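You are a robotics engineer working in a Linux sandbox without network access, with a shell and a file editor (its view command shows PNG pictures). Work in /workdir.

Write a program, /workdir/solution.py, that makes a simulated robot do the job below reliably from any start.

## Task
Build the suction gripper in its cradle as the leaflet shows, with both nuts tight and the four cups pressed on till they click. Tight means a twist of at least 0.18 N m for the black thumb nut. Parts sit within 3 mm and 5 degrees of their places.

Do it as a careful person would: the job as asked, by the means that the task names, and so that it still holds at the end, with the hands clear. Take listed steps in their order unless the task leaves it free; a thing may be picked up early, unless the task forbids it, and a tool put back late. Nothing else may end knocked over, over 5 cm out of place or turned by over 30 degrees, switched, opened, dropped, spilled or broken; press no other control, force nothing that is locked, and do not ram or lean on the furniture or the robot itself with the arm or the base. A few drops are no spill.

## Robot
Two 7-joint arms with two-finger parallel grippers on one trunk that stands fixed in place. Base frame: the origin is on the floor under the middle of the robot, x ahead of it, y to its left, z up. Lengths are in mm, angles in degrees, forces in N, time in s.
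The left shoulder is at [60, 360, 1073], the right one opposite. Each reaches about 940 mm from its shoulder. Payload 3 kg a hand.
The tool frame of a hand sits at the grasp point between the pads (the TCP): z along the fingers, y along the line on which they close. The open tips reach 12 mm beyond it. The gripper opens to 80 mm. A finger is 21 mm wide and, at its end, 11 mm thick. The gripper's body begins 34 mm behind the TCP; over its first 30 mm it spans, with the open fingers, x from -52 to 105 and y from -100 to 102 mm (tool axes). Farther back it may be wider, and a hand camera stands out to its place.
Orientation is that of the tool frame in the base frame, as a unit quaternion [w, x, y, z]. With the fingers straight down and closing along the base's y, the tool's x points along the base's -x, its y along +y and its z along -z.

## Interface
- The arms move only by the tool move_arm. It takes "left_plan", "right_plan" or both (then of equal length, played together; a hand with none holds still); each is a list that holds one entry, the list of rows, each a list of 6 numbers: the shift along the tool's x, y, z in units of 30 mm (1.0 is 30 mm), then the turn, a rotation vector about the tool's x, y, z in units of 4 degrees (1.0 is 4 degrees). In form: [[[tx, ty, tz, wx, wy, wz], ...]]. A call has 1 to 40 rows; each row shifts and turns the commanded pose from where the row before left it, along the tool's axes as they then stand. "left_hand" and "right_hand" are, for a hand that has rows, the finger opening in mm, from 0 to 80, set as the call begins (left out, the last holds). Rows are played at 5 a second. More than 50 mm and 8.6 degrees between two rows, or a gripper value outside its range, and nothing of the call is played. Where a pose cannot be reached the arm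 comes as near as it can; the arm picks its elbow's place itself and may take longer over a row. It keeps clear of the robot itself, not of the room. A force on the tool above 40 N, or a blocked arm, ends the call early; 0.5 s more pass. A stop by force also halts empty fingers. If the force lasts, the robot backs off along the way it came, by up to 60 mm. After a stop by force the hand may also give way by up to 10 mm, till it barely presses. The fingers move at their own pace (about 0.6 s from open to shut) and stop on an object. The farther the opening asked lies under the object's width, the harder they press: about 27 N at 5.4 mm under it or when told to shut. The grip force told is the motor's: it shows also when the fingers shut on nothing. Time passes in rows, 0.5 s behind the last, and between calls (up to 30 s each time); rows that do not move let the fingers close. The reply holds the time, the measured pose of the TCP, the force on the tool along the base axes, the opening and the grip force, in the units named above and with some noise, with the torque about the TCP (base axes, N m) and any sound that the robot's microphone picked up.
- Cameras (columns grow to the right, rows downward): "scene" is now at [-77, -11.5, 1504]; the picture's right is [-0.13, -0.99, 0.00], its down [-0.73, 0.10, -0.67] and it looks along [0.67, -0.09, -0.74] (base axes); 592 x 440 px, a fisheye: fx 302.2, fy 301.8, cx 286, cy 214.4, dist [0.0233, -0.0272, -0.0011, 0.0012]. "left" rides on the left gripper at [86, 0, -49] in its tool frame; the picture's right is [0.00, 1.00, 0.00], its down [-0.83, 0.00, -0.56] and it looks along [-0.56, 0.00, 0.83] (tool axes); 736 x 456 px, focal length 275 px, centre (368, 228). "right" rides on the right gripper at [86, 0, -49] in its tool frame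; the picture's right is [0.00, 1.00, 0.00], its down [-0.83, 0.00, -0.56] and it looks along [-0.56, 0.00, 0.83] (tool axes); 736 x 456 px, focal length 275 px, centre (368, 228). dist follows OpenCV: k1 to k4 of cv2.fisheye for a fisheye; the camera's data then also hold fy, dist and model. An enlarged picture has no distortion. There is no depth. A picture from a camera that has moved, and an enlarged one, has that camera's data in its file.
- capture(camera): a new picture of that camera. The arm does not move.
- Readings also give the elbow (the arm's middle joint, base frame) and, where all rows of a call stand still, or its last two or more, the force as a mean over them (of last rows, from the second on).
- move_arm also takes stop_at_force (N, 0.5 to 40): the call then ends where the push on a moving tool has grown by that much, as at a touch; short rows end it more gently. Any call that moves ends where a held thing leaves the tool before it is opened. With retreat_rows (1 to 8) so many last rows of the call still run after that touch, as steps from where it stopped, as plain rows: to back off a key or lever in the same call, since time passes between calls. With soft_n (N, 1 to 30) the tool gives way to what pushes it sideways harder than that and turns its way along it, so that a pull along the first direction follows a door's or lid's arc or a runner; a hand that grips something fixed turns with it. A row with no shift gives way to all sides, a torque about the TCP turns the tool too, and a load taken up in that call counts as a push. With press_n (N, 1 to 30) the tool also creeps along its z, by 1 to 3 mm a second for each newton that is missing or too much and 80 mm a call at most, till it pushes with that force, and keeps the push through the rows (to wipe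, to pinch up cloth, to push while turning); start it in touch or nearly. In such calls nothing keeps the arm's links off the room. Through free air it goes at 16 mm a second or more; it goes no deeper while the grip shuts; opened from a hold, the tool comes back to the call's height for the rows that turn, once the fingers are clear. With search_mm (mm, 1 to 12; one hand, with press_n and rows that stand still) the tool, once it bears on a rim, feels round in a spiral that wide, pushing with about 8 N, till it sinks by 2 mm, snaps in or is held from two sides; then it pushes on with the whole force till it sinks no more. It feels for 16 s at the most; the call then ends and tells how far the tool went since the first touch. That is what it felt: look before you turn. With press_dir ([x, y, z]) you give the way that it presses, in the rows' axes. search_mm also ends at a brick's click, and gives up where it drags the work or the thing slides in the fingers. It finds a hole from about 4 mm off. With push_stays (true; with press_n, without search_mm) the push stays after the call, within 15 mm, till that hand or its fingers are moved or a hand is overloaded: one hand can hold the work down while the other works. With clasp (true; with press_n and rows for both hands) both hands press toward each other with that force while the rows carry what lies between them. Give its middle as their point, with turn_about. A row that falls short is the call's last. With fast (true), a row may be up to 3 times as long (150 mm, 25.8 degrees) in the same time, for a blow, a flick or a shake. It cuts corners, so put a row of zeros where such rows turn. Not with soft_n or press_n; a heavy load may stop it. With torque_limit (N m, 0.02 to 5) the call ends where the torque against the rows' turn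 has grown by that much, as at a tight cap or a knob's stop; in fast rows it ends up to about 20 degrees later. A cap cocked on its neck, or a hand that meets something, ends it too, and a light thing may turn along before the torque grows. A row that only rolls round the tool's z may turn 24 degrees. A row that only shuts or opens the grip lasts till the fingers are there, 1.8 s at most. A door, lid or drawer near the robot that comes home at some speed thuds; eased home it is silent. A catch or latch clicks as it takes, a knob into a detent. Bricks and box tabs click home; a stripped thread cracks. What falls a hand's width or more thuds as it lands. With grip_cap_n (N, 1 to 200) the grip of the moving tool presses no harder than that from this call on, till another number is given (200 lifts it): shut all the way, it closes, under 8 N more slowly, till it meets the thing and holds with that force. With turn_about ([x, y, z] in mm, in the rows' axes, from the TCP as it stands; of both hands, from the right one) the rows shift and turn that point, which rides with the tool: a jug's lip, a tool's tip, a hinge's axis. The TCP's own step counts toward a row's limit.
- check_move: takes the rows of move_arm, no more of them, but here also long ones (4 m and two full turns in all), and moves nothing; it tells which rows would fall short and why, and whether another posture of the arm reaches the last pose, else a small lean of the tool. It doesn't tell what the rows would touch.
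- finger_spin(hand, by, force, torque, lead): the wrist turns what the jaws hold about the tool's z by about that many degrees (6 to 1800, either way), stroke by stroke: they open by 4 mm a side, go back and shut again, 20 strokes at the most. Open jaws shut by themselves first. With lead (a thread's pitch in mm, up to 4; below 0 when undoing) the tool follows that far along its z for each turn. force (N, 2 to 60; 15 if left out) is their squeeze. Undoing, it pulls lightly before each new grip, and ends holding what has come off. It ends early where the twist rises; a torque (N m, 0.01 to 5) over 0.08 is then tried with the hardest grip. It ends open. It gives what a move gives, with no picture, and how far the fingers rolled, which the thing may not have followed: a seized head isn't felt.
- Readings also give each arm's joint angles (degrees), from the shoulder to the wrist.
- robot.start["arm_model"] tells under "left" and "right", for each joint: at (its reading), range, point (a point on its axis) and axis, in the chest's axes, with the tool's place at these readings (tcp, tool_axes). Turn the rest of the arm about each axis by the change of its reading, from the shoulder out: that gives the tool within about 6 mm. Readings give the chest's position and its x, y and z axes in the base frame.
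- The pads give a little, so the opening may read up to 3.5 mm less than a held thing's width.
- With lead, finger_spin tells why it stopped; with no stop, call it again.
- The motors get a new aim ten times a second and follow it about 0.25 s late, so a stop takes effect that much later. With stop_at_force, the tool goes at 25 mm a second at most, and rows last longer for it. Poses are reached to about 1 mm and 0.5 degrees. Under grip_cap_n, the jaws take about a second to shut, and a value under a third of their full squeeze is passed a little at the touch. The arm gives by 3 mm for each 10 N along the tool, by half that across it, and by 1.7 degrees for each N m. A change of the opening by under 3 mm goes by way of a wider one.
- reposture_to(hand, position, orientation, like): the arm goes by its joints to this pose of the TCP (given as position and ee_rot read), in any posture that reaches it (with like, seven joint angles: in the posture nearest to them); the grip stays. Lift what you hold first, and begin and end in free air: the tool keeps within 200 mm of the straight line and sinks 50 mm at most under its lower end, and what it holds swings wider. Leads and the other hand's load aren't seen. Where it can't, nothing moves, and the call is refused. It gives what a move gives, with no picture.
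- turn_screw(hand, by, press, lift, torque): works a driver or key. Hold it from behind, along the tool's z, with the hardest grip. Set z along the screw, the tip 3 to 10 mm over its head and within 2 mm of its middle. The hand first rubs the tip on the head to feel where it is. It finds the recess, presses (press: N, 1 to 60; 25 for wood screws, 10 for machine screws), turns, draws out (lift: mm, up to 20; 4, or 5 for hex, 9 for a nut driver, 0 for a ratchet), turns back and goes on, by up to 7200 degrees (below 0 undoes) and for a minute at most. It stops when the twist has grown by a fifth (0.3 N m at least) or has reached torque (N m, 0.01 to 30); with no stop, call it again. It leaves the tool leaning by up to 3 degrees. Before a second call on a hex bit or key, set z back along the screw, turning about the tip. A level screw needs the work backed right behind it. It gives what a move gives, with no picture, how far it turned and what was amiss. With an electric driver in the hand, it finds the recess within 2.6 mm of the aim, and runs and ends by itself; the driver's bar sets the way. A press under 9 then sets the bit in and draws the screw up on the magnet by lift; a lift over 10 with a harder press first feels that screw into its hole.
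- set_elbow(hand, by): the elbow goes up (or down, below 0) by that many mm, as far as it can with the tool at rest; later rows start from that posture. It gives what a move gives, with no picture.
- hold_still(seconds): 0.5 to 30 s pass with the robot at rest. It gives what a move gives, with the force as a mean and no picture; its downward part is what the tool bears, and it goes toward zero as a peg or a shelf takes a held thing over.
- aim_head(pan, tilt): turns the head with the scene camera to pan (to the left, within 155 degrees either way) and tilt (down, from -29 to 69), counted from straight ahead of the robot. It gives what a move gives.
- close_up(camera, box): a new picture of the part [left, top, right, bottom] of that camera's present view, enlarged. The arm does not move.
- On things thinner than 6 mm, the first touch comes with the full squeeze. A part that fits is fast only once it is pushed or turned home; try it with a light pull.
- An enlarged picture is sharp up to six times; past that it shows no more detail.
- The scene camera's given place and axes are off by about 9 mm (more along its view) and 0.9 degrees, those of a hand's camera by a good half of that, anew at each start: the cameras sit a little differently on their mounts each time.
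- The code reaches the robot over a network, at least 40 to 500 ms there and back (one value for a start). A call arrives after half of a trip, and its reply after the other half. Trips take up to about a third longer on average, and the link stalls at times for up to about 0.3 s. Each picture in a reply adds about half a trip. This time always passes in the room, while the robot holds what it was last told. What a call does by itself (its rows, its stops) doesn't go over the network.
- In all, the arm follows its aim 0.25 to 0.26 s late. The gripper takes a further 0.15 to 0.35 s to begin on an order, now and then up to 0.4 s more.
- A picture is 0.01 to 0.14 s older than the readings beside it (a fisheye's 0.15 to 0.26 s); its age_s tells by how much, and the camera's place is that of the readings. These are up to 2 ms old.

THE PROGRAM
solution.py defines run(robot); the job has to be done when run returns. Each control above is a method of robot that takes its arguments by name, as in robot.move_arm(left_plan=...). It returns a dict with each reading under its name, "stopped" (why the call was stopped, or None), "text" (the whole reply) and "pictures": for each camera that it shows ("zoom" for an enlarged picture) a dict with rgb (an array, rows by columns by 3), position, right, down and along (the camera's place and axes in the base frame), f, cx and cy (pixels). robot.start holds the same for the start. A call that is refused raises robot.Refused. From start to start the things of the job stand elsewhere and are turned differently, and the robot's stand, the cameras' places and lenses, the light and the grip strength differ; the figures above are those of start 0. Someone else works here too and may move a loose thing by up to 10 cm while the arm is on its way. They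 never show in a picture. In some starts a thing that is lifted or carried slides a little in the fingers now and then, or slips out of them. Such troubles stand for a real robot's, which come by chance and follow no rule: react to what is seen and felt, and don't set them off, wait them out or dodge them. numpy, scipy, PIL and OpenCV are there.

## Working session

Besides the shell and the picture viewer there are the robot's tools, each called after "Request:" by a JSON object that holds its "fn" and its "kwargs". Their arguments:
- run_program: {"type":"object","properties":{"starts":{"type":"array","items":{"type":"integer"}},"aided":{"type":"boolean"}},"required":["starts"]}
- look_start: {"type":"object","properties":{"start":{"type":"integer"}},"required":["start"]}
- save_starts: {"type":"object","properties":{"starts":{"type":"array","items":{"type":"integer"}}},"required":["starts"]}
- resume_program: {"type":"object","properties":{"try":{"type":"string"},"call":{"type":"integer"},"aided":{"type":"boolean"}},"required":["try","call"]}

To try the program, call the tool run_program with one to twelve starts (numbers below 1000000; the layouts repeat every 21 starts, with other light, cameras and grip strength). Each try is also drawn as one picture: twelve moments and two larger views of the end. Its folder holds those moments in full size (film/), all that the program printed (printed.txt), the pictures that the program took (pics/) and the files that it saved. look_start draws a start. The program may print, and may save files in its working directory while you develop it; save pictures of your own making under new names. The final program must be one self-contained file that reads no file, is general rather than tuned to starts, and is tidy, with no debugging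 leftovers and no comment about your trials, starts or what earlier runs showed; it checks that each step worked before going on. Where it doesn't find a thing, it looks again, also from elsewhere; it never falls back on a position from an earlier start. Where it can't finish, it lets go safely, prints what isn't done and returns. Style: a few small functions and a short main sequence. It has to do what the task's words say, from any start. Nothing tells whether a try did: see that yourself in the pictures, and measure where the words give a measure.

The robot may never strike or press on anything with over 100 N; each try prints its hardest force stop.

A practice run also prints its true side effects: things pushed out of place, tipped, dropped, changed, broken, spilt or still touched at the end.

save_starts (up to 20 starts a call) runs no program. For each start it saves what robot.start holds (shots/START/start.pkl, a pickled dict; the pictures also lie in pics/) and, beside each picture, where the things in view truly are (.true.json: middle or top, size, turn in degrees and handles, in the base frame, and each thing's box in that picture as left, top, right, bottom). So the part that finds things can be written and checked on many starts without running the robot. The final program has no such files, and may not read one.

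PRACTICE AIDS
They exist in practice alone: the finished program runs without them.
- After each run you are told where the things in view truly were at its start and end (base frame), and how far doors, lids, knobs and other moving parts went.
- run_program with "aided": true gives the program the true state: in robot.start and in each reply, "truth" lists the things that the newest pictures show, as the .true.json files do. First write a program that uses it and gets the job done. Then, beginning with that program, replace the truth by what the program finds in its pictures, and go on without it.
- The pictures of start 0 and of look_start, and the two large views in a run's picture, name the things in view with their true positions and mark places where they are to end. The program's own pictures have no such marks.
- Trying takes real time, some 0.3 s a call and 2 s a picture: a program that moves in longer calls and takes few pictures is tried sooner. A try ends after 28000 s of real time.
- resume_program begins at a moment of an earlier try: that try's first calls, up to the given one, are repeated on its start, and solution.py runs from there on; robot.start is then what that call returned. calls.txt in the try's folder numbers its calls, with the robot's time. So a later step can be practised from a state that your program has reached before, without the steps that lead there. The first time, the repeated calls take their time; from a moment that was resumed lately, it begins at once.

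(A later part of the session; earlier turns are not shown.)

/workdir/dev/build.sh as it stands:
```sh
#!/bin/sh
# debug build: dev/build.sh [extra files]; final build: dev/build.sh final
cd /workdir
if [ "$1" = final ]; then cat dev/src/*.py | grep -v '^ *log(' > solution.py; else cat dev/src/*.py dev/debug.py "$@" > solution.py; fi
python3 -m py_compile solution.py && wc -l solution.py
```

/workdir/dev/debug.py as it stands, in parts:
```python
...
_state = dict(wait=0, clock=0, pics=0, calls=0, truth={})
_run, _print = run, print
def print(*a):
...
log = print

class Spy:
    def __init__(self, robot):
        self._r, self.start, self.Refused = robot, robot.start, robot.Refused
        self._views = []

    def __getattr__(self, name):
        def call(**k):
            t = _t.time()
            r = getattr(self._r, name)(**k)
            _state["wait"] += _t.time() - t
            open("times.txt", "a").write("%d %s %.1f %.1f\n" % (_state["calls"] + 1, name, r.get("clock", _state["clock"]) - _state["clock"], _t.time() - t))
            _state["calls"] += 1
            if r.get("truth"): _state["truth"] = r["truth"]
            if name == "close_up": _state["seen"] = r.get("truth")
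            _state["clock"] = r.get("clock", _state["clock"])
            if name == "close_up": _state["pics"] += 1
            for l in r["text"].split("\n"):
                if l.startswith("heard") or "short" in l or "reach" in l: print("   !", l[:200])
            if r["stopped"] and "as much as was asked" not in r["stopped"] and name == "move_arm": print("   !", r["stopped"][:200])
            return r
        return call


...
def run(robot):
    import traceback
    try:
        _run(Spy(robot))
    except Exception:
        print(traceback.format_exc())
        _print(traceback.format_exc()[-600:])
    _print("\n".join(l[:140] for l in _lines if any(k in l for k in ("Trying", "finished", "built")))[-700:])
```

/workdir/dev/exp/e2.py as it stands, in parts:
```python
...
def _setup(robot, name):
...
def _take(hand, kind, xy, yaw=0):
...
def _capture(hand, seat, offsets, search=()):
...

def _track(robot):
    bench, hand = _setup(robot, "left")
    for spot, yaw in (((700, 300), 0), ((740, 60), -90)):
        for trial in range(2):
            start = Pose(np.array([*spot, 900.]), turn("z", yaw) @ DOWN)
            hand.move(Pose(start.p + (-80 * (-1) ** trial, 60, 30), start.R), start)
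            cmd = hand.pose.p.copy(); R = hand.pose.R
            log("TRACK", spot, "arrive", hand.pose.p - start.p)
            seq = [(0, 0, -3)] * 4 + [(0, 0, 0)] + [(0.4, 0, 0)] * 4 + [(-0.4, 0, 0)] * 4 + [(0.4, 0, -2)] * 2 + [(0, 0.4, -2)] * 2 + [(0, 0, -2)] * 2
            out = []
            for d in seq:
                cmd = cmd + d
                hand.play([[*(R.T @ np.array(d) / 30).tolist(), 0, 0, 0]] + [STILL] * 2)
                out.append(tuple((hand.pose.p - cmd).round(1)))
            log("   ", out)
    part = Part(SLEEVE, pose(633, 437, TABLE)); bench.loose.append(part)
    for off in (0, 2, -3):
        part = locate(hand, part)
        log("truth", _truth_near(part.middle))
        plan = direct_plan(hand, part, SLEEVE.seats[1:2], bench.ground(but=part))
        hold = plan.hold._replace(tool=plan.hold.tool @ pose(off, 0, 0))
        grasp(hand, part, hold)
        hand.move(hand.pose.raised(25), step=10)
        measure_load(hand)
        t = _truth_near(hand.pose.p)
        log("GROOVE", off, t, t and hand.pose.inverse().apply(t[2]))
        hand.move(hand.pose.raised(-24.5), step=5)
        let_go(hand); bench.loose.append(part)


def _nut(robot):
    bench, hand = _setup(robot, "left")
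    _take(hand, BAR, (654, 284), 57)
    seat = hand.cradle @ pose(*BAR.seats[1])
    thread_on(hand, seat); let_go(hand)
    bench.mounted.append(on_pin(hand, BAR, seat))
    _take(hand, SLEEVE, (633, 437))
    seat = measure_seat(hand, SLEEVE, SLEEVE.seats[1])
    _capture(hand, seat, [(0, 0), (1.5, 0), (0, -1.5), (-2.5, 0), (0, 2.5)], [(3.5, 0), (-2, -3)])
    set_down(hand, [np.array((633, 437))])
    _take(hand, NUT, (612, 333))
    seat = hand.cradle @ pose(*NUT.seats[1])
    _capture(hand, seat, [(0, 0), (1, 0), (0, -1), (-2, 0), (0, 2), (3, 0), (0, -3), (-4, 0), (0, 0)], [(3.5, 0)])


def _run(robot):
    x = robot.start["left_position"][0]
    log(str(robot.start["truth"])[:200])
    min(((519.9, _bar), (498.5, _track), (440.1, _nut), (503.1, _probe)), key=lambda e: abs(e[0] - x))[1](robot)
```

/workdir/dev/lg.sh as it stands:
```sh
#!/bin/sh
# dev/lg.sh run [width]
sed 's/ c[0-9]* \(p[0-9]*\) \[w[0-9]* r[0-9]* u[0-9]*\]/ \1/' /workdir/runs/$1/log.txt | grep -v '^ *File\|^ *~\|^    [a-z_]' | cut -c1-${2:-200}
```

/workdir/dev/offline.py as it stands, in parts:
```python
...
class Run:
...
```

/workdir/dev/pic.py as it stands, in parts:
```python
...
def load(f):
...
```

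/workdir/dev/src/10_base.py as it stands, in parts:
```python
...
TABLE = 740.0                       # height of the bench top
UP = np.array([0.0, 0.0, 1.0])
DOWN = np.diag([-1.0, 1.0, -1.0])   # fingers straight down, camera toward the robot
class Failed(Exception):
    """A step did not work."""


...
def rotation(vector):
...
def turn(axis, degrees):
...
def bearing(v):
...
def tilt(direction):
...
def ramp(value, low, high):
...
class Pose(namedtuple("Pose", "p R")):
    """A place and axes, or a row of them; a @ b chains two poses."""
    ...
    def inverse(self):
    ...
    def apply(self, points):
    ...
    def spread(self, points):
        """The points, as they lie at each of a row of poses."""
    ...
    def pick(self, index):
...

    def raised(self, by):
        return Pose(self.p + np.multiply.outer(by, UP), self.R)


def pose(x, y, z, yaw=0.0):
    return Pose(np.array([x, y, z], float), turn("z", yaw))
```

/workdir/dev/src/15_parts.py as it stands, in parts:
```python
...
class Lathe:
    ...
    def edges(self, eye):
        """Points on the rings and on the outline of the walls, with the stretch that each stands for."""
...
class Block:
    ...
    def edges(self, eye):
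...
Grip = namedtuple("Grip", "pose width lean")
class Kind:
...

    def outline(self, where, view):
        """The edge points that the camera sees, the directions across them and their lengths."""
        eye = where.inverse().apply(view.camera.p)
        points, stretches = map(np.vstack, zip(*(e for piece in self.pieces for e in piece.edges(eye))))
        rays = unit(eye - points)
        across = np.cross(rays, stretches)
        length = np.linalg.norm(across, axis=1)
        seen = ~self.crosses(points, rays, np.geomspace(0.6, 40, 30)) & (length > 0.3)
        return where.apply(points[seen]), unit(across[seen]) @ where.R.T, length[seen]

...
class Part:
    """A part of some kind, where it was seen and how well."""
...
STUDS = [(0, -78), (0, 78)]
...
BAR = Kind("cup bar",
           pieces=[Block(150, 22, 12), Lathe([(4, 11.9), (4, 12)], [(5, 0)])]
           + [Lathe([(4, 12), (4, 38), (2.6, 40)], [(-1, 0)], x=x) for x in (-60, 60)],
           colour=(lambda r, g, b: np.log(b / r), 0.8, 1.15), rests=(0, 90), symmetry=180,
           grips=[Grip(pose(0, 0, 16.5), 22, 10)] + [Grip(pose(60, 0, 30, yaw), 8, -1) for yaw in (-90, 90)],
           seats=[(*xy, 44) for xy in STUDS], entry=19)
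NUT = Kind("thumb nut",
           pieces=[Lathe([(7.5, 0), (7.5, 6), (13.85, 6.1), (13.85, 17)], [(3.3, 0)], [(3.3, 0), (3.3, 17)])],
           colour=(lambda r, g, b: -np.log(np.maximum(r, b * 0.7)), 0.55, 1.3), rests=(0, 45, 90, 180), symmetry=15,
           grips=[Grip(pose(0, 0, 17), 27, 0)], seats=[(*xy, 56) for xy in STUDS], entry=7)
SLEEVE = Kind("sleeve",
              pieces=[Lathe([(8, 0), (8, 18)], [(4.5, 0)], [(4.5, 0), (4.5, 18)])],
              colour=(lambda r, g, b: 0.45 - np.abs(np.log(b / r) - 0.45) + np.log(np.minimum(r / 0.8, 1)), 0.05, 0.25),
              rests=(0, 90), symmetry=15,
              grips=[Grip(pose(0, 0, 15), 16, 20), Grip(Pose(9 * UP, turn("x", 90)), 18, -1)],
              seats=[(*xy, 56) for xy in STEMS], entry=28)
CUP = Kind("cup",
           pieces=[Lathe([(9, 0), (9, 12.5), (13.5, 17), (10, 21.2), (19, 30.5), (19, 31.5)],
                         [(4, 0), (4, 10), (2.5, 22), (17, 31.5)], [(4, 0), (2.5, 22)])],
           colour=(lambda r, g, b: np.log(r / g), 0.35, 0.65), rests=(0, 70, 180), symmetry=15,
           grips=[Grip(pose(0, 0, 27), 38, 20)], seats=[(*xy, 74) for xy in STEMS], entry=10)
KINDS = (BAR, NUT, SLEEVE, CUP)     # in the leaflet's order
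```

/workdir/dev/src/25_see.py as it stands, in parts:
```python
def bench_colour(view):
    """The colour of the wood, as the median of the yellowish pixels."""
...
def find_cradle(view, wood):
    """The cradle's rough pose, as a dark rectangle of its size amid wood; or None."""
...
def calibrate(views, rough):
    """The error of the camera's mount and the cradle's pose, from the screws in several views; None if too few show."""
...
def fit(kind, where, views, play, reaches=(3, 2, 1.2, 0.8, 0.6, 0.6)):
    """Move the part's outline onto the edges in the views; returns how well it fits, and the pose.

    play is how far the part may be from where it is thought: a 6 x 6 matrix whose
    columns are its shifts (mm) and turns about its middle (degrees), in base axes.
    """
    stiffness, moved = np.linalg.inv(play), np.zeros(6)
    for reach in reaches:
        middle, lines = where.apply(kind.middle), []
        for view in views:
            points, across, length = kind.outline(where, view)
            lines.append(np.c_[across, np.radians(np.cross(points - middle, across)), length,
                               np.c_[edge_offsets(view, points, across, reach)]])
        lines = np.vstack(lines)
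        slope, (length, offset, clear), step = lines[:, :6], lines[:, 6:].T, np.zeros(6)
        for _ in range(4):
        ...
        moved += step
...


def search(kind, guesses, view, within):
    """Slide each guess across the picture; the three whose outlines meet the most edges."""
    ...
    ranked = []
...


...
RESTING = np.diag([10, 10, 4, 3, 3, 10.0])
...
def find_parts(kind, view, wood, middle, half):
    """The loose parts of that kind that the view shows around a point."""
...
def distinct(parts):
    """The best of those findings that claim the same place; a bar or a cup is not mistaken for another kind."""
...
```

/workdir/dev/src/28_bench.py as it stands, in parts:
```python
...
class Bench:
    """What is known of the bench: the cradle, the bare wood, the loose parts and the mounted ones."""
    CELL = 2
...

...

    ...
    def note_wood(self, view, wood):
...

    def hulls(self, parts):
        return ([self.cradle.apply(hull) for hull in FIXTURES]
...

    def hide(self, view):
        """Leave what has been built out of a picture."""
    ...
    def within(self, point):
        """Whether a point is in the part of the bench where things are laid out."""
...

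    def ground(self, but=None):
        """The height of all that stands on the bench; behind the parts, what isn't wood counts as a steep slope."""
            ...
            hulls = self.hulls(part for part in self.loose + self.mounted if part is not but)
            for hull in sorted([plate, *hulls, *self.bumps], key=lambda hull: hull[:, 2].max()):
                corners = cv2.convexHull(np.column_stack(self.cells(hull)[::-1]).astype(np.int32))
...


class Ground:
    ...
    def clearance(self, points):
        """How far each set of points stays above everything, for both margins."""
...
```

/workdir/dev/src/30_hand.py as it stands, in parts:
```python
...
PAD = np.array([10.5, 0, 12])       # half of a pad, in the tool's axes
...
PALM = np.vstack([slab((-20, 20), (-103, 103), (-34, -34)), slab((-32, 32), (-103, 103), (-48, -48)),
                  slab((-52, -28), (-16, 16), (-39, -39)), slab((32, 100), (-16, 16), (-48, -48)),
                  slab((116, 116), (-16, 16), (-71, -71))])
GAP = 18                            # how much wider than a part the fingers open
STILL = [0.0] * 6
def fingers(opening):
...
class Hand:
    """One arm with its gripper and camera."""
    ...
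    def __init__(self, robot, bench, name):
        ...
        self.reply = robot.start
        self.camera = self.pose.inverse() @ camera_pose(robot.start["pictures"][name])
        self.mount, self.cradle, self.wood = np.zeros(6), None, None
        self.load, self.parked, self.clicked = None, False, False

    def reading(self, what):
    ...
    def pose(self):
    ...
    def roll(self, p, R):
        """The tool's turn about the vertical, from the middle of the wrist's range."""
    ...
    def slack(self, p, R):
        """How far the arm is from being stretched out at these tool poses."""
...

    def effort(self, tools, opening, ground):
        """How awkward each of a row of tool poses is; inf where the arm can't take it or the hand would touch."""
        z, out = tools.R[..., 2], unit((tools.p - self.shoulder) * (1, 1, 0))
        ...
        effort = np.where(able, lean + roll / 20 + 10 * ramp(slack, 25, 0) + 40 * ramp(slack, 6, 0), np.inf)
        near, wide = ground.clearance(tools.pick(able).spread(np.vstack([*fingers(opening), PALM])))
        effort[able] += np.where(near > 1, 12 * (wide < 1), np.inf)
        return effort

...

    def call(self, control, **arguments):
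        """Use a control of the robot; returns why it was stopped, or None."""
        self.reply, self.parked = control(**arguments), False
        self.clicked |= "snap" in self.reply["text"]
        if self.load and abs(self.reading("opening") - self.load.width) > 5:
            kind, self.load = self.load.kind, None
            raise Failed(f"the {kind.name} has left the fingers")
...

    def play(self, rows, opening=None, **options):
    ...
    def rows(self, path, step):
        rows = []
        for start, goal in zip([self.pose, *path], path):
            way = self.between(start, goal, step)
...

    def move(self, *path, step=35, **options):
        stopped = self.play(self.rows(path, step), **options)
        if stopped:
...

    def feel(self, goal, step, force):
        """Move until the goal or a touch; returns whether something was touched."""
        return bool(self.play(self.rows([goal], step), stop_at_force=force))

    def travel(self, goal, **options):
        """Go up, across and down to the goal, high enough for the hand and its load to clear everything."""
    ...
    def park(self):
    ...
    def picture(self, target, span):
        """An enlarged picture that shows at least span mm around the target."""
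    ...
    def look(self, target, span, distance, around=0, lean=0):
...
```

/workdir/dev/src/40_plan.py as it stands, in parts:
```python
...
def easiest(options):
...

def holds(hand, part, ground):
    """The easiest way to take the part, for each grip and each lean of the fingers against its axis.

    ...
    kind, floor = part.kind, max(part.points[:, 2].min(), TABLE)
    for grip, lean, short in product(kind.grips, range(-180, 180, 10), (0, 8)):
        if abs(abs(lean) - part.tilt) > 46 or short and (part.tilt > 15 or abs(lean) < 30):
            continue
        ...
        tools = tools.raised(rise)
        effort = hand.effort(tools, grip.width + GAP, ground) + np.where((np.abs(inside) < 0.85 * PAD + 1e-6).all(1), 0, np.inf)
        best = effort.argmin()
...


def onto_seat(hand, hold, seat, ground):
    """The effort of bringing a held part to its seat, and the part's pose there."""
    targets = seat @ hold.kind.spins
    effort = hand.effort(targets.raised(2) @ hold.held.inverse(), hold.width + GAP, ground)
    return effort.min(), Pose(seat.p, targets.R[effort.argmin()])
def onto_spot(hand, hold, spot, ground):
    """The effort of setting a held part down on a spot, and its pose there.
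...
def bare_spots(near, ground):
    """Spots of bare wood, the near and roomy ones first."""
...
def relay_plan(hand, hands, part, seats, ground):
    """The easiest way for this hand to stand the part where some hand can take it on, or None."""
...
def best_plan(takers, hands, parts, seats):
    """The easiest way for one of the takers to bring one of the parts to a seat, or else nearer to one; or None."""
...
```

```bash
cd /workdir
python3 - <<'E'
def sub(f,a,b,n=1):
    s=open(f).read(); assert a in s,(f,a); open(f,'w').write(s.replace(a,b,n))
# ---- base
f='dev/src/10_base.py'
sub(f,'''    def raised(self, by):
        return Pose(self.p + np.multiply.outer(by, UP), self.R)
''','''    def raised(self, by):
        return Pose(self.p + np.multiply.outer(by, UP), self.R)

    def way_to(self, other):
        """The shift and the rotation vector that lead to another pose, in base axes."""
        turned = Rotation.from_matrix(other.R @ self.R.swapaxes(-1, -2)).as_rotvec(degrees=True)
        return np.concatenate([other.p - self.p, turned], -1)

    def moved(self, way):
        return Pose(self.p + way[:3], rotation(way[3:]) @ self.R)
''')
# ---- parts
f='dev/src/15_parts.py'
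sub(f,'''    def outline(self, where, view):
        """The edge points that the camera sees, the directions across them and their lengths."""
        eye = where.inverse().apply(view.camera.p)
        points, stretches = map(np.vstack, zip(*(e for piece in self.pieces for e in piece.edges(eye))))
''','''    def outline(self, where, view, pieces=None):
        """The edge points that the camera sees, the directions across them and their lengths."""
        eye = where.inverse().apply(view.camera.p)
        points, stretches = map(np.vstack, zip(*(e for piece in self.pieces[:pieces] for e in piece.edges(eye))))
''')
sub(f,'rests=(0, 90), symmetry=180','rests=(0, 90, 104), symmetry=180')
sub(f,'grips=[Grip(pose(0, 0, 17), 27, 0)], seats=','grips=[Grip(pose(0, 0, 17), 27, 0), Grip(Pose(2 * UP, DOWN), 27, -1)],\n           seats=')
sub(f,'grips=[Grip(pose(0, 0, 27), 38, 20)], seats=','grips=[Grip(pose(0, 0, 27), 38, 20), Grip(Pose(9 * UP, DOWN), 27, -1)],\n           seats=')
# ---- see
f='dev/src/25_see.py'
sub(f,'''    points, across, length = kind.outline(where, view)
    sides =''','''    points, across, length = kind.outline(where, view, pieces=1)
    sides =''')
sub(f,'''def search(kind, guesses''','''def best_fit(kind, guesses, views, play):
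    """The best fit from any of the guesses, where those that lie far from the first count a little less."""
    def merit(found):
        return found[0] - 0.007 * np.linalg.norm(np.linalg.solve(play, guesses[0].way_to(found[1])))

    rough = sorted((fit(kind, guess, views, play, (1.2,)) for guess in guesses), key=merit)
    return max((fit(kind, where, views, play, (1.2, 0.8, 0.6, 0.6)) for _, where in rough[-4:]), key=merit)


def search(kind, guesses''')
# ---- bench
f='dev/src/28_bench.py'
sub(f,'[plate, *hulls, *self.bumps]','[plate, *hulls]')
sub(f,'''the loose parts and the mounted ones."""''','''the parts, and where a hand has met something."""''')
# ---- hand
f='dev/src/30_hand.py'
sub(f,'''        self.camera = self.pose.inverse()''','''        self.aim = self.pose
        self.camera = self.pose.inverse()''')
sub(f,'def effort(self, tools, opening, ground):','def effort(self, tools, opening, ground, touch=0):')
sub(f,'''inf where the arm can't take it or the hand would touch."""''','''inf where the arm can't take it or the hand has no room.

        touch is how far the fingertips may be kept from their goal by something under them.
        """''')
sub(f,'''        near, wide = ground.clearance(tools.pick(able).spread(np.vstack([*fingers(opening), PALM])))
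        effort[able] += np.where(near > 1, 12 * (wide < 1), np.inf)
''','''        near, wide = ground.clearance(tools.pick(able).spread(np.vstack([np.vstack(fingers(opening)) - touch * UP, PALM])))
        effort[able] += np.where(near > 1, 12 * (wide < 1), np.inf)
        for bump in self.bench.bumps:
            effort += 60 * ramp(np.linalg.norm(bump.way_to(tools) * (3, 3, 3, 2, 2, 1), axis=-1), 70, 20)
''')
sub(f,'''    def call(self, control, **arguments):
        """Use a control of the robot; returns why it was stopped, or None."""
        self.reply, self.parked = control(**arguments), False
''','''    def call(self, control, goal=None, **arguments):
        """Use a control of the robot; returns why it was stopped, or None.

        The joints stick a little, so only half of a small miss is taken as the error of the commanded pose.
        """
        self.reply, self.parked = control(**arguments), False
        self.aim = self.pose
        if goal and not self.reply["stopped"] and np.linalg.norm(goal.way_to(self.pose)) < 6:
            self.aim = goal.moved(goal.way_to(self.pose) / 2)
''')
sub(f,'zip([self.pose, *path], path)','zip([self.aim, *path], path)')
sub(f,'stopped = self.play(self.rows(path, step), **options)','stopped = self.play(self.rows(path, step), goal=path[-1], **options)')
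sub(f,'self.play(self.rows([goal], step), stop_at_force=force)','self.play(self.rows([goal], step), goal=goal, stop_at_force=force)')
# ---- plan
f='dev/src/40_plan.py'
sub(f,'''product(kind.grips, range(-180, 180, 10), (0, 8)):
        if abs(abs(lean) - part.tilt) > 46 or short and (part.tilt > 15 or abs(lean) < 30):''','''product(kind.grips, range(-120, 121, 10), (0, 8)):
        if short and (part.tilt > 15 or abs(lean) < 30):''')
sub(f,'effort = hand.effort(targets.raised(2) @ hold.held.inverse(), hold.width + GAP, ground)','effort = hand.effort(targets @ hold.held.inverse(), hold.width + GAP, ground, touch=6)')
E
cat > dev/src/50_look.py <<'E'


# ---------------------------------------------------------------- looking

def get_bearings(hand):
    """Find the cradle and calibrate the hand's camera on it."""
    for x, y, offset in ((720, 60, 0), (760, -60, 25), (650, 200, -25)):
        view = hand.look(np.array([x, y * hand.side, TABLE]), 600, 380)
        hand.wood = bench_colour(view)
        rough = find_cradle(view, hand.wood)
        if rough:
            views = [hand.look(rough.p + 35 * UP, 230, distance, around + offset, lean)
                     for distance, around, lean in ((250, -60, 0), (280, 20, -15), (250, 110, 10), (260, 180, 25))]
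            hand.mount, hand.cradle = calibrate(views, rough)
        if hand.cradle:
            hand.bench.cradle = hand.cradle
            return
    raise Failed("the cradle was not found")


def scan(hand, target, around=0):
    """Look at a stretch of the bench and note the bare wood and the loose parts there."""
    bench = hand.bench
    view = hand.look(target * (1, 1, 0) + TABLE * UP, 290, 280, around)
    bench.note_wood(view, hand.wood)
    bench.hide(view)
    kinds = [kind for kind in KINDS if sum(part.kind is kind for part in bench.mounted) < len(kind.seats)]
    found = [part for kind in kinds for part in find_parts(kind, view, hand.wood, target, 110)]
    bench.loose = distinct(bench.loose + [part for part in found if bench.within(part.middle)])


def survey(hand, around=0):
    """Scan the hand's half of the bench."""
    for row, x in enumerate((-120, 20, 160)):
        for y in (90, 280, 470)[::(-1) ** row]:
            scan(hand, hand.cradle.apply((x, y * hand.side, 0)), around)


def close_view(hand, kind, middle, around):
    return hand.look(middle, 2 * kind.radius + 40, 200, around)


def in_depth(part, view):
    """The poses, nearer and farther, in which the part would look much the same in that view."""
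    ray = part.middle - view.camera.p
    return [Pose(part.pose.p + ray * rise / ray[2], part.pose.R) for rise in (0, *np.arange(-10.5, 11, 1.4))]


def locate(hand, part):
    """Measure a loose part from two sides; it is struck from the list if it isn't there."""
    kind, views, found = part.kind, [], []
    hand.bench.forget(part)
    for around in (0, 150, 75):
        views.append(close_view(hand, kind, part.middle, around))
        found += [in_depth(seen, views[-1]) for seen in find_parts(kind, views[-1], hand.wood, part.middle, 10)]
        if len(views) > 1 and found:
            break
    score, where = max((best_fit(kind, guesses, views, RESTING) for guesses in found), key=lambda f: f[0], default=(0, None))
    log("locate", kind.name, score, len(found), where and where.apply(kind.middle), where and tilt(where.R[:, 2]), truth(part.middle))
    if score < 0.4:
        raise Failed(f"the {kind.name} is not where it was thought to be")
    if kind is SLEEVE and where.R[2, 2] < 0:
        where = where @ Pose(2 * kind.middle, DOWN)
    if tilt(where.R[:, 2]) < 4:
        where = pose(*(where.apply(kind.middle) - kind.middle), bearing(where.R[:, 0]))
    hand.bench.loose.append(Part(kind, where, score))
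    return hand.bench.loose[-1]


def check_unmoved(hand, part):
    """From above the part, make sure that it still stands where it was measured."""
    view = hand.picture(part.middle, 2 * part.kind.radius + 20)
    score, where = fit(part.kind, part.pose, [view], np.eye(6))
    log("unmoved", score, where.apply(part.kind.middle) - part.middle, truth(part.middle))
    if score < 0.35 or np.linalg.norm(where.apply(part.kind.middle) - part.middle) > 3:
        hand.bench.forget(part)
        raise Failed(f"the {part.kind.name} has been moved")


def measure_load(hand):
    """See how the part lies between the pads, where it may have slid or swung."""
    kind, tool = hand.load.kind, hand.pose
    view = hand.picture((tool @ hand.load.held).apply(kind.middle), 2 * kind.radius + 25)
    guesses = [(tool @ Pose(np.zeros(3), turn("y", swung)) @ hand.load.held).raised(-drop)
               for drop in (0, *np.arange(-3, 12, 1.4)) for swung in (0, -4, 4, -8, 8, -13, 13)]
    score, where = best_fit(kind, guesses, [view], block_diag(tool.R * (0.7, 0.5, 1.5), tool.R * (1, 2, 0.5)))
    log("load", score, hand.load.held.way_to(tool.inverse() @ where), where.apply(kind.middle), truth(tool.p))
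    if score < 0.3:
        raise Failed(f"the {kind.name} lies badly in the fingers")
    hand.load = hand.load._replace(held=tool.inverse() @ where)


def on_pin(hand, kind, seat):
    """The part that sits at or above a seat, or None."""
    views = [close_view(hand, kind, seat.apply(kind.middle), around) for around in (150, 0)]
    guesses = [seat.moved(np.array([x, y, z, 0, 0, 0])) for z in np.arange(0, kind.entry, 1.5)
               for x, y in ((0, 0), (-1.5, 0), (1.5, 0), (0, -1.5), (0, 1.5))]
    score, where = best_fit(kind, guesses, views, np.diag([2, 2, 2, 1, 1, 2.0]))
    log("on_pin", kind.name, score, hand.cradle.inverse().apply(where.p), tilt(where.R[:, 2]), bearing(where.R[:, 0]), truth(where.apply(kind.middle)))
    return Part(kind, where, score) if score > 0.45 else None


def measure_seat(hand, seat):
    """A seat's pose; for a stem it is taken from the bar, as the beam has some play in the cradle."""
    where = hand.cradle @ pose(*seat)
    if seat[:2] in STUDS:
        return where
    bar = on_pin(hand, BAR, hand.cradle @ pose(0, seat[1], BAR.seats[0][2]))
    return pose(*bar.pose.apply((seat[0], 0, 30))[:2], where.p[2]) if bar else where
E
cat > dev/src/60_steps.py <<'E'


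# ---------------------------------------------------------------- handling

def grasp(hand, part, hold):
    """Come down around the part and shut the fingers on it."""
    hand.travel(hold.tool.raised(50), opening=hold.width + GAP)
    check_unmoved(hand, part)
    hand.move(hold.tool.raised(38), step=8)
    if hand.feel(hold.tool, 5, 5) and hand.pose.p[2] > hold.tool.p[2] + 3:
        log("bump", hand.pose.p - hold.tool.p, hand.reading("contact_force"), hand.reading("moment"))
        hand.bench.bumps.append(hold.tool)
        raise Failed(f"the hand met something beside the {part.kind.name}")
    short = hold.tool.inverse().apply(hand.pose.p) * (1, 0, 1)
    log("grasp", hold.tool.inverse().apply(hand.pose.p), hand.reply["stopped"])
    hand.load = hold._replace(held=Pose(hold.held.p - short, hold.held.R))
    hand.bench.forget(part)
    hand.play([STILL] * 2, opening=0, goal=hand.aim)
    log("shut", hand.reading("opening"), hand.reading("finger_force"), hand.reading("contact_force"))


def let_go(hand):
    """Open the fingers a little, if they press, and rise clear."""
    hand.load = None
    if hand.reading("finger_force") > 3:
        hand.play([STILL] * 2, opening=min(hand.reading("opening") + GAP, 80), goal=hand.aim)
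    hand.move(hand.pose.raised(45), step=10)


def set_down(hand, spots):
    """Stand the held part on the first of these spots that will do."""
    kind, ground = hand.load.kind, hand.bench.ground()
    for spot in spots:
        effort, target = onto_spot(hand, hand.load, spot, ground)
        if effort < np.inf:
            hand.travel((target @ hand.load.held.inverse()).raised(20))
            hand.feel((target @ hand.load.held.inverse()).raised(-3), 2, 3)
            log("set down", spot, (hand.pose @ hand.load.held).p - target.p, tilt(target.R[:, 2]), hand.reply["stopped"] and "stopped")
            let_go(hand)
            upright = tilt(target.R[:, 2]) < 45
            hand.bench.loose.append(Part(kind, pose(*target.p[:2], TABLE, bearing(target.R[:, 0])) if upright else target))
            return
    raise Failed(f"no place to put the {kind.name} down")


def press(hand, force, **options):
    """Push straight down, whichever way the tool leans."""
    hand.play([STILL] * 8, press_n=force, press_dir=(-hand.pose.R[2]).tolist(), **options)
    log("  press", force, options, hand.pose.p, hand.reading("contact_force"))


def thread_on(hand, seat):
    """Lower the held part over its pin, feeling for the hole where it bears on the tip."""
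    kind = hand.load.kind
    home, caught = (kind.entry + 0.7,) * 2 if kind is NUT else (2, kind.entry - 4)
    for _ in range(3):
        effort, target = onto_seat(hand, hand.load, seat, hand.bench.ground())
        if effort == np.inf:
            break
        hand.travel((target @ hand.load.held.inverse()).raised(kind.entry + 14))
        measure_load(hand)
        tool = target @ hand.load.held.inverse()
        if kind is NUT and (tilt(-tool.R[:, 2]) > 3 or np.linalg.norm(hand.load.held.p[:2]) > 2):
            break
        for height in (8, 3):
            hand.move(tool.raised(kind.entry + height), step=3)
            log("  hover", hand.pose.p - tool.raised(kind.entry + height).p)
        hand.feel(tool.raised(-2), 1.5, 4)
        log("  felt", hand.pose.p - tool.p, hand.reading("contact_force"), hand.reply["stopped"] and "stopped")
        if hand.pose.p[2] > tool.p[2] + home:
            press(hand, 10, search_mm=4)
            log("  searched", hand.pose.p - tool.p)
        if hand.pose.p[2] < tool.p[2] + caught:
            return
    raise Failed(f"the {kind.name} did not go onto its pin")


def tighten(hand):
    """Run the nut in the fingers down its stud; returns whether it came tight."""
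    hand.load = None
    for torque in (0.28, 0.28, 0.24, 0.22):
        stopped = hand.call(hand.robot.finger_spin, hand=hand.name, by=1200, force=15, torque=torque, lead=1.0)
        log("spin", hand.reply["fingers rolled"], stopped, hand.pose.p)
        if stopped and "torque asked for" in stopped:
            return True
    return False


def fasten(hand):
    """Make the held part fast on its pin and let go; returns whether that was felt or heard."""
    kind, fast = hand.load.kind, True
    if kind is NUT:
        fast = tighten(hand)
    elif kind is CUP:
        for force in (12, 25):
            if force == 12 or not hand.clicked:
                press(hand, force)
        fast = hand.clicked
    let_go(hand)
    return fast


def recover(hand, place):
    """After a mishap: put down what is still held, or else get clear and see what lies around."""
    places = [hand.pose.p, place] if hand.lost else [place]
    for _ in range(3):
        try:
            if hand.load:
                return set_down(hand, bare_spots(hand.pose.p, hand.bench.ground()))
            let_go(hand)
            for target, around in product(places, (0, 150)):
                scan(hand, target, around)
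            return
        except Failed as trouble:
            print(f"Trying again: {trouble}.")
            places = [hand.pose.p]


# ---------------------------------------------------------------- the job

def use(hand, hands):
    """Get the other arm out of the way."""
    for other in hands:
        if other is not hand:
            other.park()
    hand.lost = hand.clicked = False
    return hand


def choose(hands, kind, seats):
    """The next thing to do for this kind of part; the bench is searched again if none is known."""
    bench = hands[0].bench
    for around in (None, 50, 150):
        if around:
            bench.loose = []
            for hand in hands:
                survey(use(hand, hands), around)
        for least in (0.4, 0):
            plan = best_plan(hands, hands, [part for part in bench.loose if part.kind is kind and part.score > least], seats)
            if plan:
                return plan
    raise Failed(f"no {kind.name} was found within reach")


def move_aside(plan):
    grasp(plan.hand, plan.part, plan.hold)
    set_down(plan.hand, [plan.spot])


def clear_the_way(hands):
    """Move the parts that would be shut in by the bars."""
    bench = hands[0].bench
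    for _ in range(6):
        near = [part for part in bench.loose if part.kind is not BAR and part.score > 0.4 and bench.under_bars(part)]
        if not near:
            return
        hand = use(min(hands, key=lambda hand: np.linalg.norm(hand.shoulder - near[0].middle)), hands)
        try:
            part = locate(hand, near[0])
            plan = easiest(relay_plan(other, hands, part, part.kind.seats, bench.ground(but=part)) for other in [hand])
            log("CLEAR", part.kind.name, hand.name, plan and (plan.spot, round(plan.effort), round(tilt(-plan.hold.tool.R[:, 2]))))
            if plan:
                move_aside(plan)
        except Failed as trouble:
            print(f"Trying again: {trouble}.")
            recover(hand, near[0].middle)


def push_home(hand, part):
    """Take hold of a part that sits loose or high on its pin and make it fast."""
    hold = easiest(hold for hold in holds(hand, part, hand.bench.ground(), touch=6) if hold.direct)
    if not hold:
        raise Failed(f"the {part.kind.name} can't be taken on its pin")
    grasp(hand, part, hold)
    if part.kind is not NUT:
        press(hand, 15, search_mm=2)
    return fasten(hand)


def mount(plan):
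    """Bring the planned part to its seat and make it fast; returns it as it is seen there, or None."""
    hand, kind, fast = plan.hand, plan.part.kind, False
    seat = measure_seat(hand, plan.seat)
    grasp(hand, plan.part, plan.hold)
    try:
        thread_on(hand, seat)
        fast = fasten(hand)
    except Failed as trouble:
        print(f"Trying again: {trouble}.")
        recover(hand, plan.part.middle)
    for tries_left in (2, 1, 0):
        part = on_pin(hand, kind, seat)
        if not part or (fast or kind in (BAR, SLEEVE)) and part.pose.p[2] < seat.p[2] + 2:
            return part
        fast = tries_left and push_home(hand, part)
    raise GaveUp(f"a {kind.name} is on its pin but not fast")


def mount_all(hands, kind):
    """One step of the leaflet: all the parts of a kind."""
    seats = list(kind.seats)
    for _ in range(5 * len(seats) + 6):
        rough = choose(hands, kind, seats)
        hand = use(rough.hand, hands)
        try:
            plan = best_plan([hand], hands, [locate(hand, rough.part)], seats)
            log("PLAN", kind.name, hand.name, plan and (plan.seat, plan.spot, round(plan.effort), round(tilt(-plan.hold.tool.R[:, 2])), round(hand.roll(*plan.hold.tool)), round(hand.slack(*plan.hold.tool))))
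            if plan and not plan.seat:
                move_aside(plan)
            elif plan and (part := mount(plan)):
                hand.bench.mounted.append(part)
                seats.remove(plan.seat)
        except Failed as trouble:
            print(f"Trying again: {trouble}.")
            recover(hand, rough.part.middle)
        if not seats:
            return
    raise Failed(f"a {kind.name} could not be mounted")


def run(robot):
    bench = Bench()
    hands = [Hand(robot, bench, name) for name in ("left", "right")]
    try:
        for hand in hands:
            get_bearings(use(hand, hands))
            survey(hand)
        log("SURVEY", [(part.kind.name[-3:], part.middle[:2].round().astype(int).tolist(), round(part.score, 2), round(part.tilt)) for part in bench.loose])
        clear_the_way(hands)
        for kind in KINDS:
            mount_all(hands, kind)
        print("The suction gripper is built.")
    except (Failed, GaveUp) as trouble:
        print(f"Not finished: {trouble}.")
    for hand in hands:
        hand.park()
E
python3 - <<'E'
def sub(f,a,b,n=1):
    s=open(f).read(); assert a in s,(f,a); open(f,'w').write(s.replace(a,b,n))
sub('dev/src/10_base.py','''    """A step did not work."""
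''','''    """A step did not work, and may be tried again."""


class GaveUp(Exception):
    """The job can't be finished."""
''')
f='dev/src/28_bench.py'
sub(f,'''    def hulls(self''','''    def forget(self, part):
        self.loose = [other for other in self.loose if other is not part]

    def hulls(self''')
sub(f,'''    def ground(self''','''    def under_bars(self, part):
        """Whether the part is so near a bar's place that the hand would find no room there."""
        x, y, _ = np.abs(self.cradle.inverse().apply(part.middle))
        return np.hypot(max(x - 75, 0), max(abs(y - 78) - 11, 0)) < part.kind.width / 2 + 25

    def ground(self''')
f='dev/src/30_hand.py'
sub(f,'self.load, self.parked, self.clicked = None, False, False','self.load, self.parked, self.clicked, self.lost = None, False, False, False')
sub(f,'kind, self.load = self.load.kind, None','kind, self.load, self.lost = self.load.kind, None, True')
f='dev/src/40_plan.py'
sub(f,'def holds(hand, part, ground):','def holds(hand, part, ground, touch=0):')
sub(f,'hand.effort(tools, grip.width + GAP, ground) + np.where((np.abs(inside) < 0.85 * PAD + 1e-6).all(1), 0, np.inf)','hand.effort(tools, grip.width + GAP, ground, touch)\n        effort[(np.abs(inside) > 0.85 * PAD + 1e-6).any(1)] = np.inf')
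f='dev/debug.py'
sub(f,'''class Spy:''','''def truth(p):
    t = _state.get("seen") or []
    x = min(t, key=lambda x: np.linalg.norm(np.array(x["centre"]) - p), default=None)
    return x and "T:%s %d,%d,%d t%d" % (x["name"][-3:], *x["centre"], x["tilt"])


class Spy:''')
f='dev/exp/e2.py'
s=open(f).read()
a=s.index('def _track');b=s.index('def _nut')
s=s[:a]+'''def _track(robot):
    bench, hand = _setup(robot, "left")
    for spot, yaw in (((700, 300), 0), ((740, 60), -90), ((640, 160), 60), ((800, 200), 30)) * 2:
        start = Pose(np.array([*spot, 860.]), turn("z", yaw) @ DOWN)
        hand.move(Pose(start.p + (0, 0, 40), start.R), start)
        out = [tuple((hand.pose.p - start.p).round(1))]
        for z in (6, 11, 14, 17):
            hand.move(start.raised(-z), step=3)
            out.append(tuple((hand.pose.p - start.raised(-z).p).round(1)))
        log("TRACK", out)


'''+s[b:]
s=s.replace('''    _take(hand, SLEEVE, (633, 437))
    seat = measure_seat(hand, SLEEVE, SLEEVE.seats[1])
''','''    seat = measure_seat(hand, SLEEVE.seats[1])
    _take(hand, SLEEVE, (633, 437))
''').replace('''    _capture(hand, seat, [(0, 0), (1.5, 0), (0, -1.5), (-2.5, 0), (0, 2.5)], [(3.5, 0), (-2, -3)])
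    set_down(hand, [np.array((633, 437))])
''','''    thread_on(hand, seat); let_go(hand); on_pin(hand, SLEEVE, seat)
''').replace('''(0, 0)], [(3.5, 0)])''','''(0, 0)], [(3.5, 0)])
    on_pin_ = hand.load and thread_on(hand, seat)
    let_go(hand)
    part = on_pin(hand, NUT, seat)
    log("home", push_home(hand, part))
    on_pin(hand, NUT, seat)''').replace('open("x")','')
s=s.replace('log(str(robot.start["truth"])[:200])','pass')
open(f,'w').write(s)
sub('dev/debug.py','_print(traceback.format_exc()[-600:])','_print(traceback.format_exc()[-200:])')
E
dev/build.sh dev/exp/e2.py; cat > /tmp/q.py <<'E'
exec(open('/workdir/dev/offline.py').read())
r=Run('012_start2')
for n in (66,74,82,128,32,44,136):
    v=r.view(n); 
    if not v.m['held']: continue
    kind=v.kind; tool=v.tcp; t=time.time()
    guesses = [(tool @ Pose(np.zeros(3), turn("y", swung)) @ v.held).raised(-drop)
               for drop in (0, *np.arange(-3, 12, 1.4)) for swung in (0, -4, 4, -8, 8, -13, 13)]
    sc, w = best_fit(kind, guesses, [v], block_diag(tool.R * (0.7, 0.5, 1.5), tool.R * (1, 2, 0.5)))
    print(n,kind.name,round(sc,2),v.held.way_to(tool.inverse()@w),round(time.time()-t,1))
for ns,kind in (((61,62),SLEEVE),((77,78),SLEEVE),((123,124),SLEEVE),((69,70),SLEEVE),((29,30),BAR)):
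    vs=[r.view(n) for n in ns]; t=time.time()
    found=[in_depth(s,v) for v in vs for s in find_parts(kind,v,v.wood,v.target,10)]
    print([(round(s,2),w.apply(kind.middle).round(1).tolist()) for s,w in (best_fit(kind,g,vs,RESTING) for g in found)],round(time.time()-t,1))
E
OMP_NUM_THREADS=1 python3 /tmp/q.py; OMP_NUM_THREADS=1 python3 dev/plantest.py 0 3 6 7 13 14 17 19
```

```text
1365 solution.py
66 sleeve 0.87 [-0.08 -0.15  1.11  0.04 -0.48  0.  ] 0.5
74 sleeve 0.88 [-0.19 -0.16  0.85  0.03 -0.19 -0.  ] 0.4
82 sleeve 0.86 [ 0.1  -0.08 -2.96  0.01  0.42 -0.  ] 0.7
128 sleeve 0.9 [-0.15 -0.03  1.27 -0.14 -0.15  0.  ] 0.5
32 cup bar 0.64 [-0.05 -0.21 -0.51  0.33  0.29 -0.11] 1.0
44 thumb nut 0.71 [ 0.91  0.01 -0.39 -0.05  3.22 -0.  ] 0.6
136 cup 0.83 [-0.05 -0.43  0.32  0.46 -0.18  0.  ] 0.7
[(np.float64(0.83), [600.3, 193.8, 747.9]), (np.float64(0.83), [600.3, 193.8, 748.0]), (np.float64(0.83), [600.4, 193.8, 747.8])] 1.2
[(np.float64(0.87), [785.0, 205.2, 755.9]), (np.float64(0.87), [785.0, 205.2, 755.9])] 1.2
[(np.float64(0.85), [598.9, 43.1, 749.0]), (np.float64(0.85), [598.9, 43.1, 749.0]), (np.float64(0.85), [598.9, 43.1, 748.9])] 1.0
[(np.float64(0.85), [828.6, 194.3, 756.3]), (np.float64(0.85), [828.8, 194.3, 756.0]), (np.float64(0.87), [828.3, 194.4, 755.7])] 1.0
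[(np.float64(0.83), [649.0, -239.0, 760.1]), (np.float64(0.83), [648.9, -239.0, 760.2])] 1.8
0 11s bR0 bL0 nL0 nR0 sR0 sR0 sR0 [sR30>30/0 @680,60] sR0 cR0 cR0 cR20 [cR30>40/0 @660,-340] cR0
3 10s bR0 [bL10>10/0 @840,380] bL0 nR0 nL0 sR0 sL0 sL0 [sR30>40/20 @580,180] sR0 cL0 cR0 cR0 [cR30>30/0 @800,-160] cR20
6 30s bL0 bR0 nL0 nR0 sL0 sL0 [sL30>30/0 @600,140] sL0 NOPLAN sleeve [array([ 98., 120.,   8.])] cR0 cR0 cR10 [cR0>0/0 @580,-220] cL0
7 11s bL0 bR10 nL0 nR0 sR0 sL10 sL20 [sL30>30/0 @680,80] sR0 cR0 cR0 [cR40>40/0 @820,-540] cR0 [cR10>10/70 @820,-540] cR0
13 12s bR0 [bL0>0/0 @640,120] bR0 nR0 nL0 sR0 sL0 sL0 [sL40>40/0 @660,120] sR0 cR0 cR0 cR0 cR10
14 10s bL0 bR0 nR0 nL0 sL0 sL0 sL0 [sL30>30/0 @680,200] sL20 cR0 cR0 cR10 cR20
17 13s bL0 bL0 nR0 nL0 sR0 sL0 sL0 [sL40>40/0 @820,460] sL10 cR0 cL0 cR10 [cR20>20/0 @680,-100] cL0
19 14s bL0 bR0 nL0 nR0 sL0 sL0 sL0 sL10 cL0 cR20 [cR40>40/0 @780,-80] cR0 [cL40>40/0 @580,-80] cL0
```

```bash
cd /workdir && sed -i 's/found\[0\] - 0.007 \*/found[0] - 0.015 */' dev/src/25_see.py && dev/build.sh dev/exp/e2.py
```

```text
1365 solution.py
```

Request:
{"fn": "run_program", "kwargs": {"starts": [22,43,2], "aided": true}}

```text
start 22: the program ran to its end; ended at 107 s after 51 calls; force stops 0; side effects: none; picture: runs/015_start22/film.png
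truly, at the start (base frame, mm): cup bar middle [654.0, 284.0, 760.0], turned -33.0 degrees; white sleeve middle [756.0, 232.0, 749.0], turned -132.0 degrees; white sleeve middle [789.0, 335.0, 757.0], turned 117.0 degrees; cup bar middle [680.0, -96.0, 760.0], turned -89.0 degrees; white sleeve middle [599.0, 34.0, 749.0], turned 48.0 degrees; white sleeve middle [633.0, 437.0, 749.0], turned 156.0 degrees; black thumb nut middle [612.0, 333.0, 748.0], turned -168.0 degrees; orange suction cup middle [875.0, -304.0, 756.0], turned 3.0 degrees; orange suction cup middle [885.0, -171.0, 756.0], turned -5.0 degrees; black thumb nut middle [623.0, -230.0, 748.0], turned -65.0 degrees; orange suction cup middle [702.0, -305.0, 756.0], turned -87.0 degrees; orange suction cup middle [855.0, -89.0, 756.0], turned -85.0 degrees; gripper beam middle [714.0, 83.0, 775.0], turned -90.0 degrees
truly, at the end (base frame, mm): cup bar middle [654.0, 284.0, 760.0], turned -33.0 degrees; white sleeve middle [756.0, 232.0, 749.0], turned -132.0 degrees; white sleeve middle [789.0, 335.0, 757.0], turned 117.0 degrees; cup bar middle [680.0, -96.0, 760.0], turned -89.0 degrees; white sleeve middle [599.0, 34.0, 749.0], turned 48.0 degrees; white sleeve middle [633.0, 437.0, 749.0], turned 156.0 degrees; black thumb nut middle [612.0, 333.0, 748.0], turned -168.0 degrees; orange suction cup middle [875.0, -304.0, 756.0], turned 3.0 degrees; orange suction cup middle [885.0, -171.0, 756.0], turned -5.0 degrees; black thumb nut middle [623.0, -230.0, 748.0], turned -65.0 degrees; orange suction cup middle [702.0, -305.0, 756.0], turned -87.0 degrees; orange suction cup middle [855.0, -89.0, 756.0], turned -85.0 degrees; gripper beam middle [714.0, 83.0, 775.0], turned -90.0 degrees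; gripper leaflet middle [1066.0, 73.0, 873.0], turned -91.0 degrees

start 43: the program ran to its end; ended at 478 s after 133 calls; force stops 0; side effects: none; picture: runs/015_start43/film.png
truly, at the start (base frame, mm): cup bar middle [654.0, 284.0, 760.0], turned -33.0 degrees; white sleeve middle [755.0, 232.0, 749.0], turned -132.0 degrees; white sleeve middle [788.0, 335.0, 757.0], turned 117.0 degrees; cup bar middle [680.0, -96.0, 760.0], turned -89.0 degrees; white sleeve middle [599.0, 34.0, 749.0], turned 48.0 degrees; white sleeve middle [632.0, 437.0, 749.0], turned 156.0 degrees; black thumb nut middle [611.0, 333.0, 748.0], turned -168.0 degrees; orange suction cup middle [875.0, -304.0, 756.0], turned 3.0 degrees; orange suction cup middle [885.0, -171.0, 756.0], turned -5.0 degrees; black thumb nut middle [623.0, -230.0, 748.0], turned -65.0 degrees; orange suction cup middle [702.0, -305.0, 756.0], turned -87.0 degrees; orange suction cup middle [855.0, -89.0, 756.0], turned -85.0 degrees; gripper beam middle [714.0, 83.0, 775.0], turned -90.0 degrees
truly, at the end (base frame, mm): cup bar middle [713.0, 160.0, 804.0], turned 92.0 degrees; white sleeve middle [755.0, 232.0, 749.0], turned -132.0 degrees; white sleeve middle [788.0, 335.0, 757.0], turned 117.0 degrees; cup bar middle [680.0, -96.0, 760.0], turned -89.0 degrees; white sleeve middle [599.0, 34.0, 749.0], turned 48.0 degrees; white sleeve middle [652.0, 158.0, 805.0], turned 122.0 degrees; black thumb nut middle [714.0, 160.0, 804.0], turned 152.0 degrees; orange suction cup middle [875.0, -304.0, 756.0], turned 3.0 degrees; orange suction cup middle [885.0, -171.0, 756.0], turned -5.0 degrees; black thumb nut middle [623.0, -230.0, 748.0], turned -65.0 degrees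; orange suction cup middle [702.0, -305.0, 756.0], turned -87.0 degrees; orange suction cup middle [855.0, -89.0, 756.0], turned -85.0 degrees; gripper beam middle [714.0, 82.0, 775.0], turned -90.0 degrees; gripper leaflet middle [1066.0, 73.0, 873.0], turned -91.0 degrees

start 2: the program ran to its end; ended at 186 s after 95 calls; force stops 0; side effects: none; picture: runs/015_start2/film.png
truly, at the start (base frame, mm): cup bar middle [643.0, 253.0, 760.0], turned -147.0 degrees; white sleeve middle [599.0, 43.0, 749.0], turned 121.0 degrees; white sleeve middle [785.0, 205.0, 757.0], turned -133.0 degrees; cup bar middle [649.0, -239.0, 760.0], turned -83.0 degrees; white sleeve middle [600.0, 194.0, 749.0], turned -91.0 degrees; white sleeve middle [828.0, 194.0, 757.0], turned 147.0 degrees; black thumb nut middle [620.0, 87.0, 748.0], turned -55.0 degrees; orange suction cup middle [561.0, -366.0, 756.0], turned 87.0 degrees; orange suction cup middle [561.0, -111.0, 756.0], turned -90.0 degrees; black thumb nut middle [718.0, -465.0, 748.0], turned 86.0 degrees; orange suction cup middle [842.0, -229.0, 756.0], turned -161.0 degrees; orange suction cup middle [675.0, -405.0, 756.0], turned 78.0 degrees; gripper beam middle [714.0, -59.0, 775.0], turned -90.0 degrees
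truly, at the end (base frame, mm): cup bar middle [715.0, 20.0, 804.0], turned -90.0 degrees; white sleeve middle [600.0, 42.0, 749.0], turned 121.0 degrees; white sleeve middle [785.0, 205.0, 757.0], turned -133.0 degrees; cup bar middle [649.0, -239.0, 760.0], turned -83.0 degrees; white sleeve middle [600.0, 194.0, 749.0], turned -91.0 degrees; white sleeve middle [828.0, 194.0, 757.0], turned 147.0 degrees; black thumb nut middle [620.0, 87.0, 748.0], turned -55.0 degrees; orange suction cup middle [561.0, -366.0, 756.0], turned 87.0 degrees; orange suction cup middle [561.0, -111.0, 756.0], turned -90.0 degrees; black thumb nut middle [718.0, -465.0, 748.0], turned 86.0 degrees; orange suction cup middle [842.0, -229.0, 756.0], turned -161.0 degrees; orange suction cup middle [675.0, -405.0, 756.0], turned 78.0 degrees; gripper beam middle [714.0, -59.0, 775.0], turned -91.0 degrees
```

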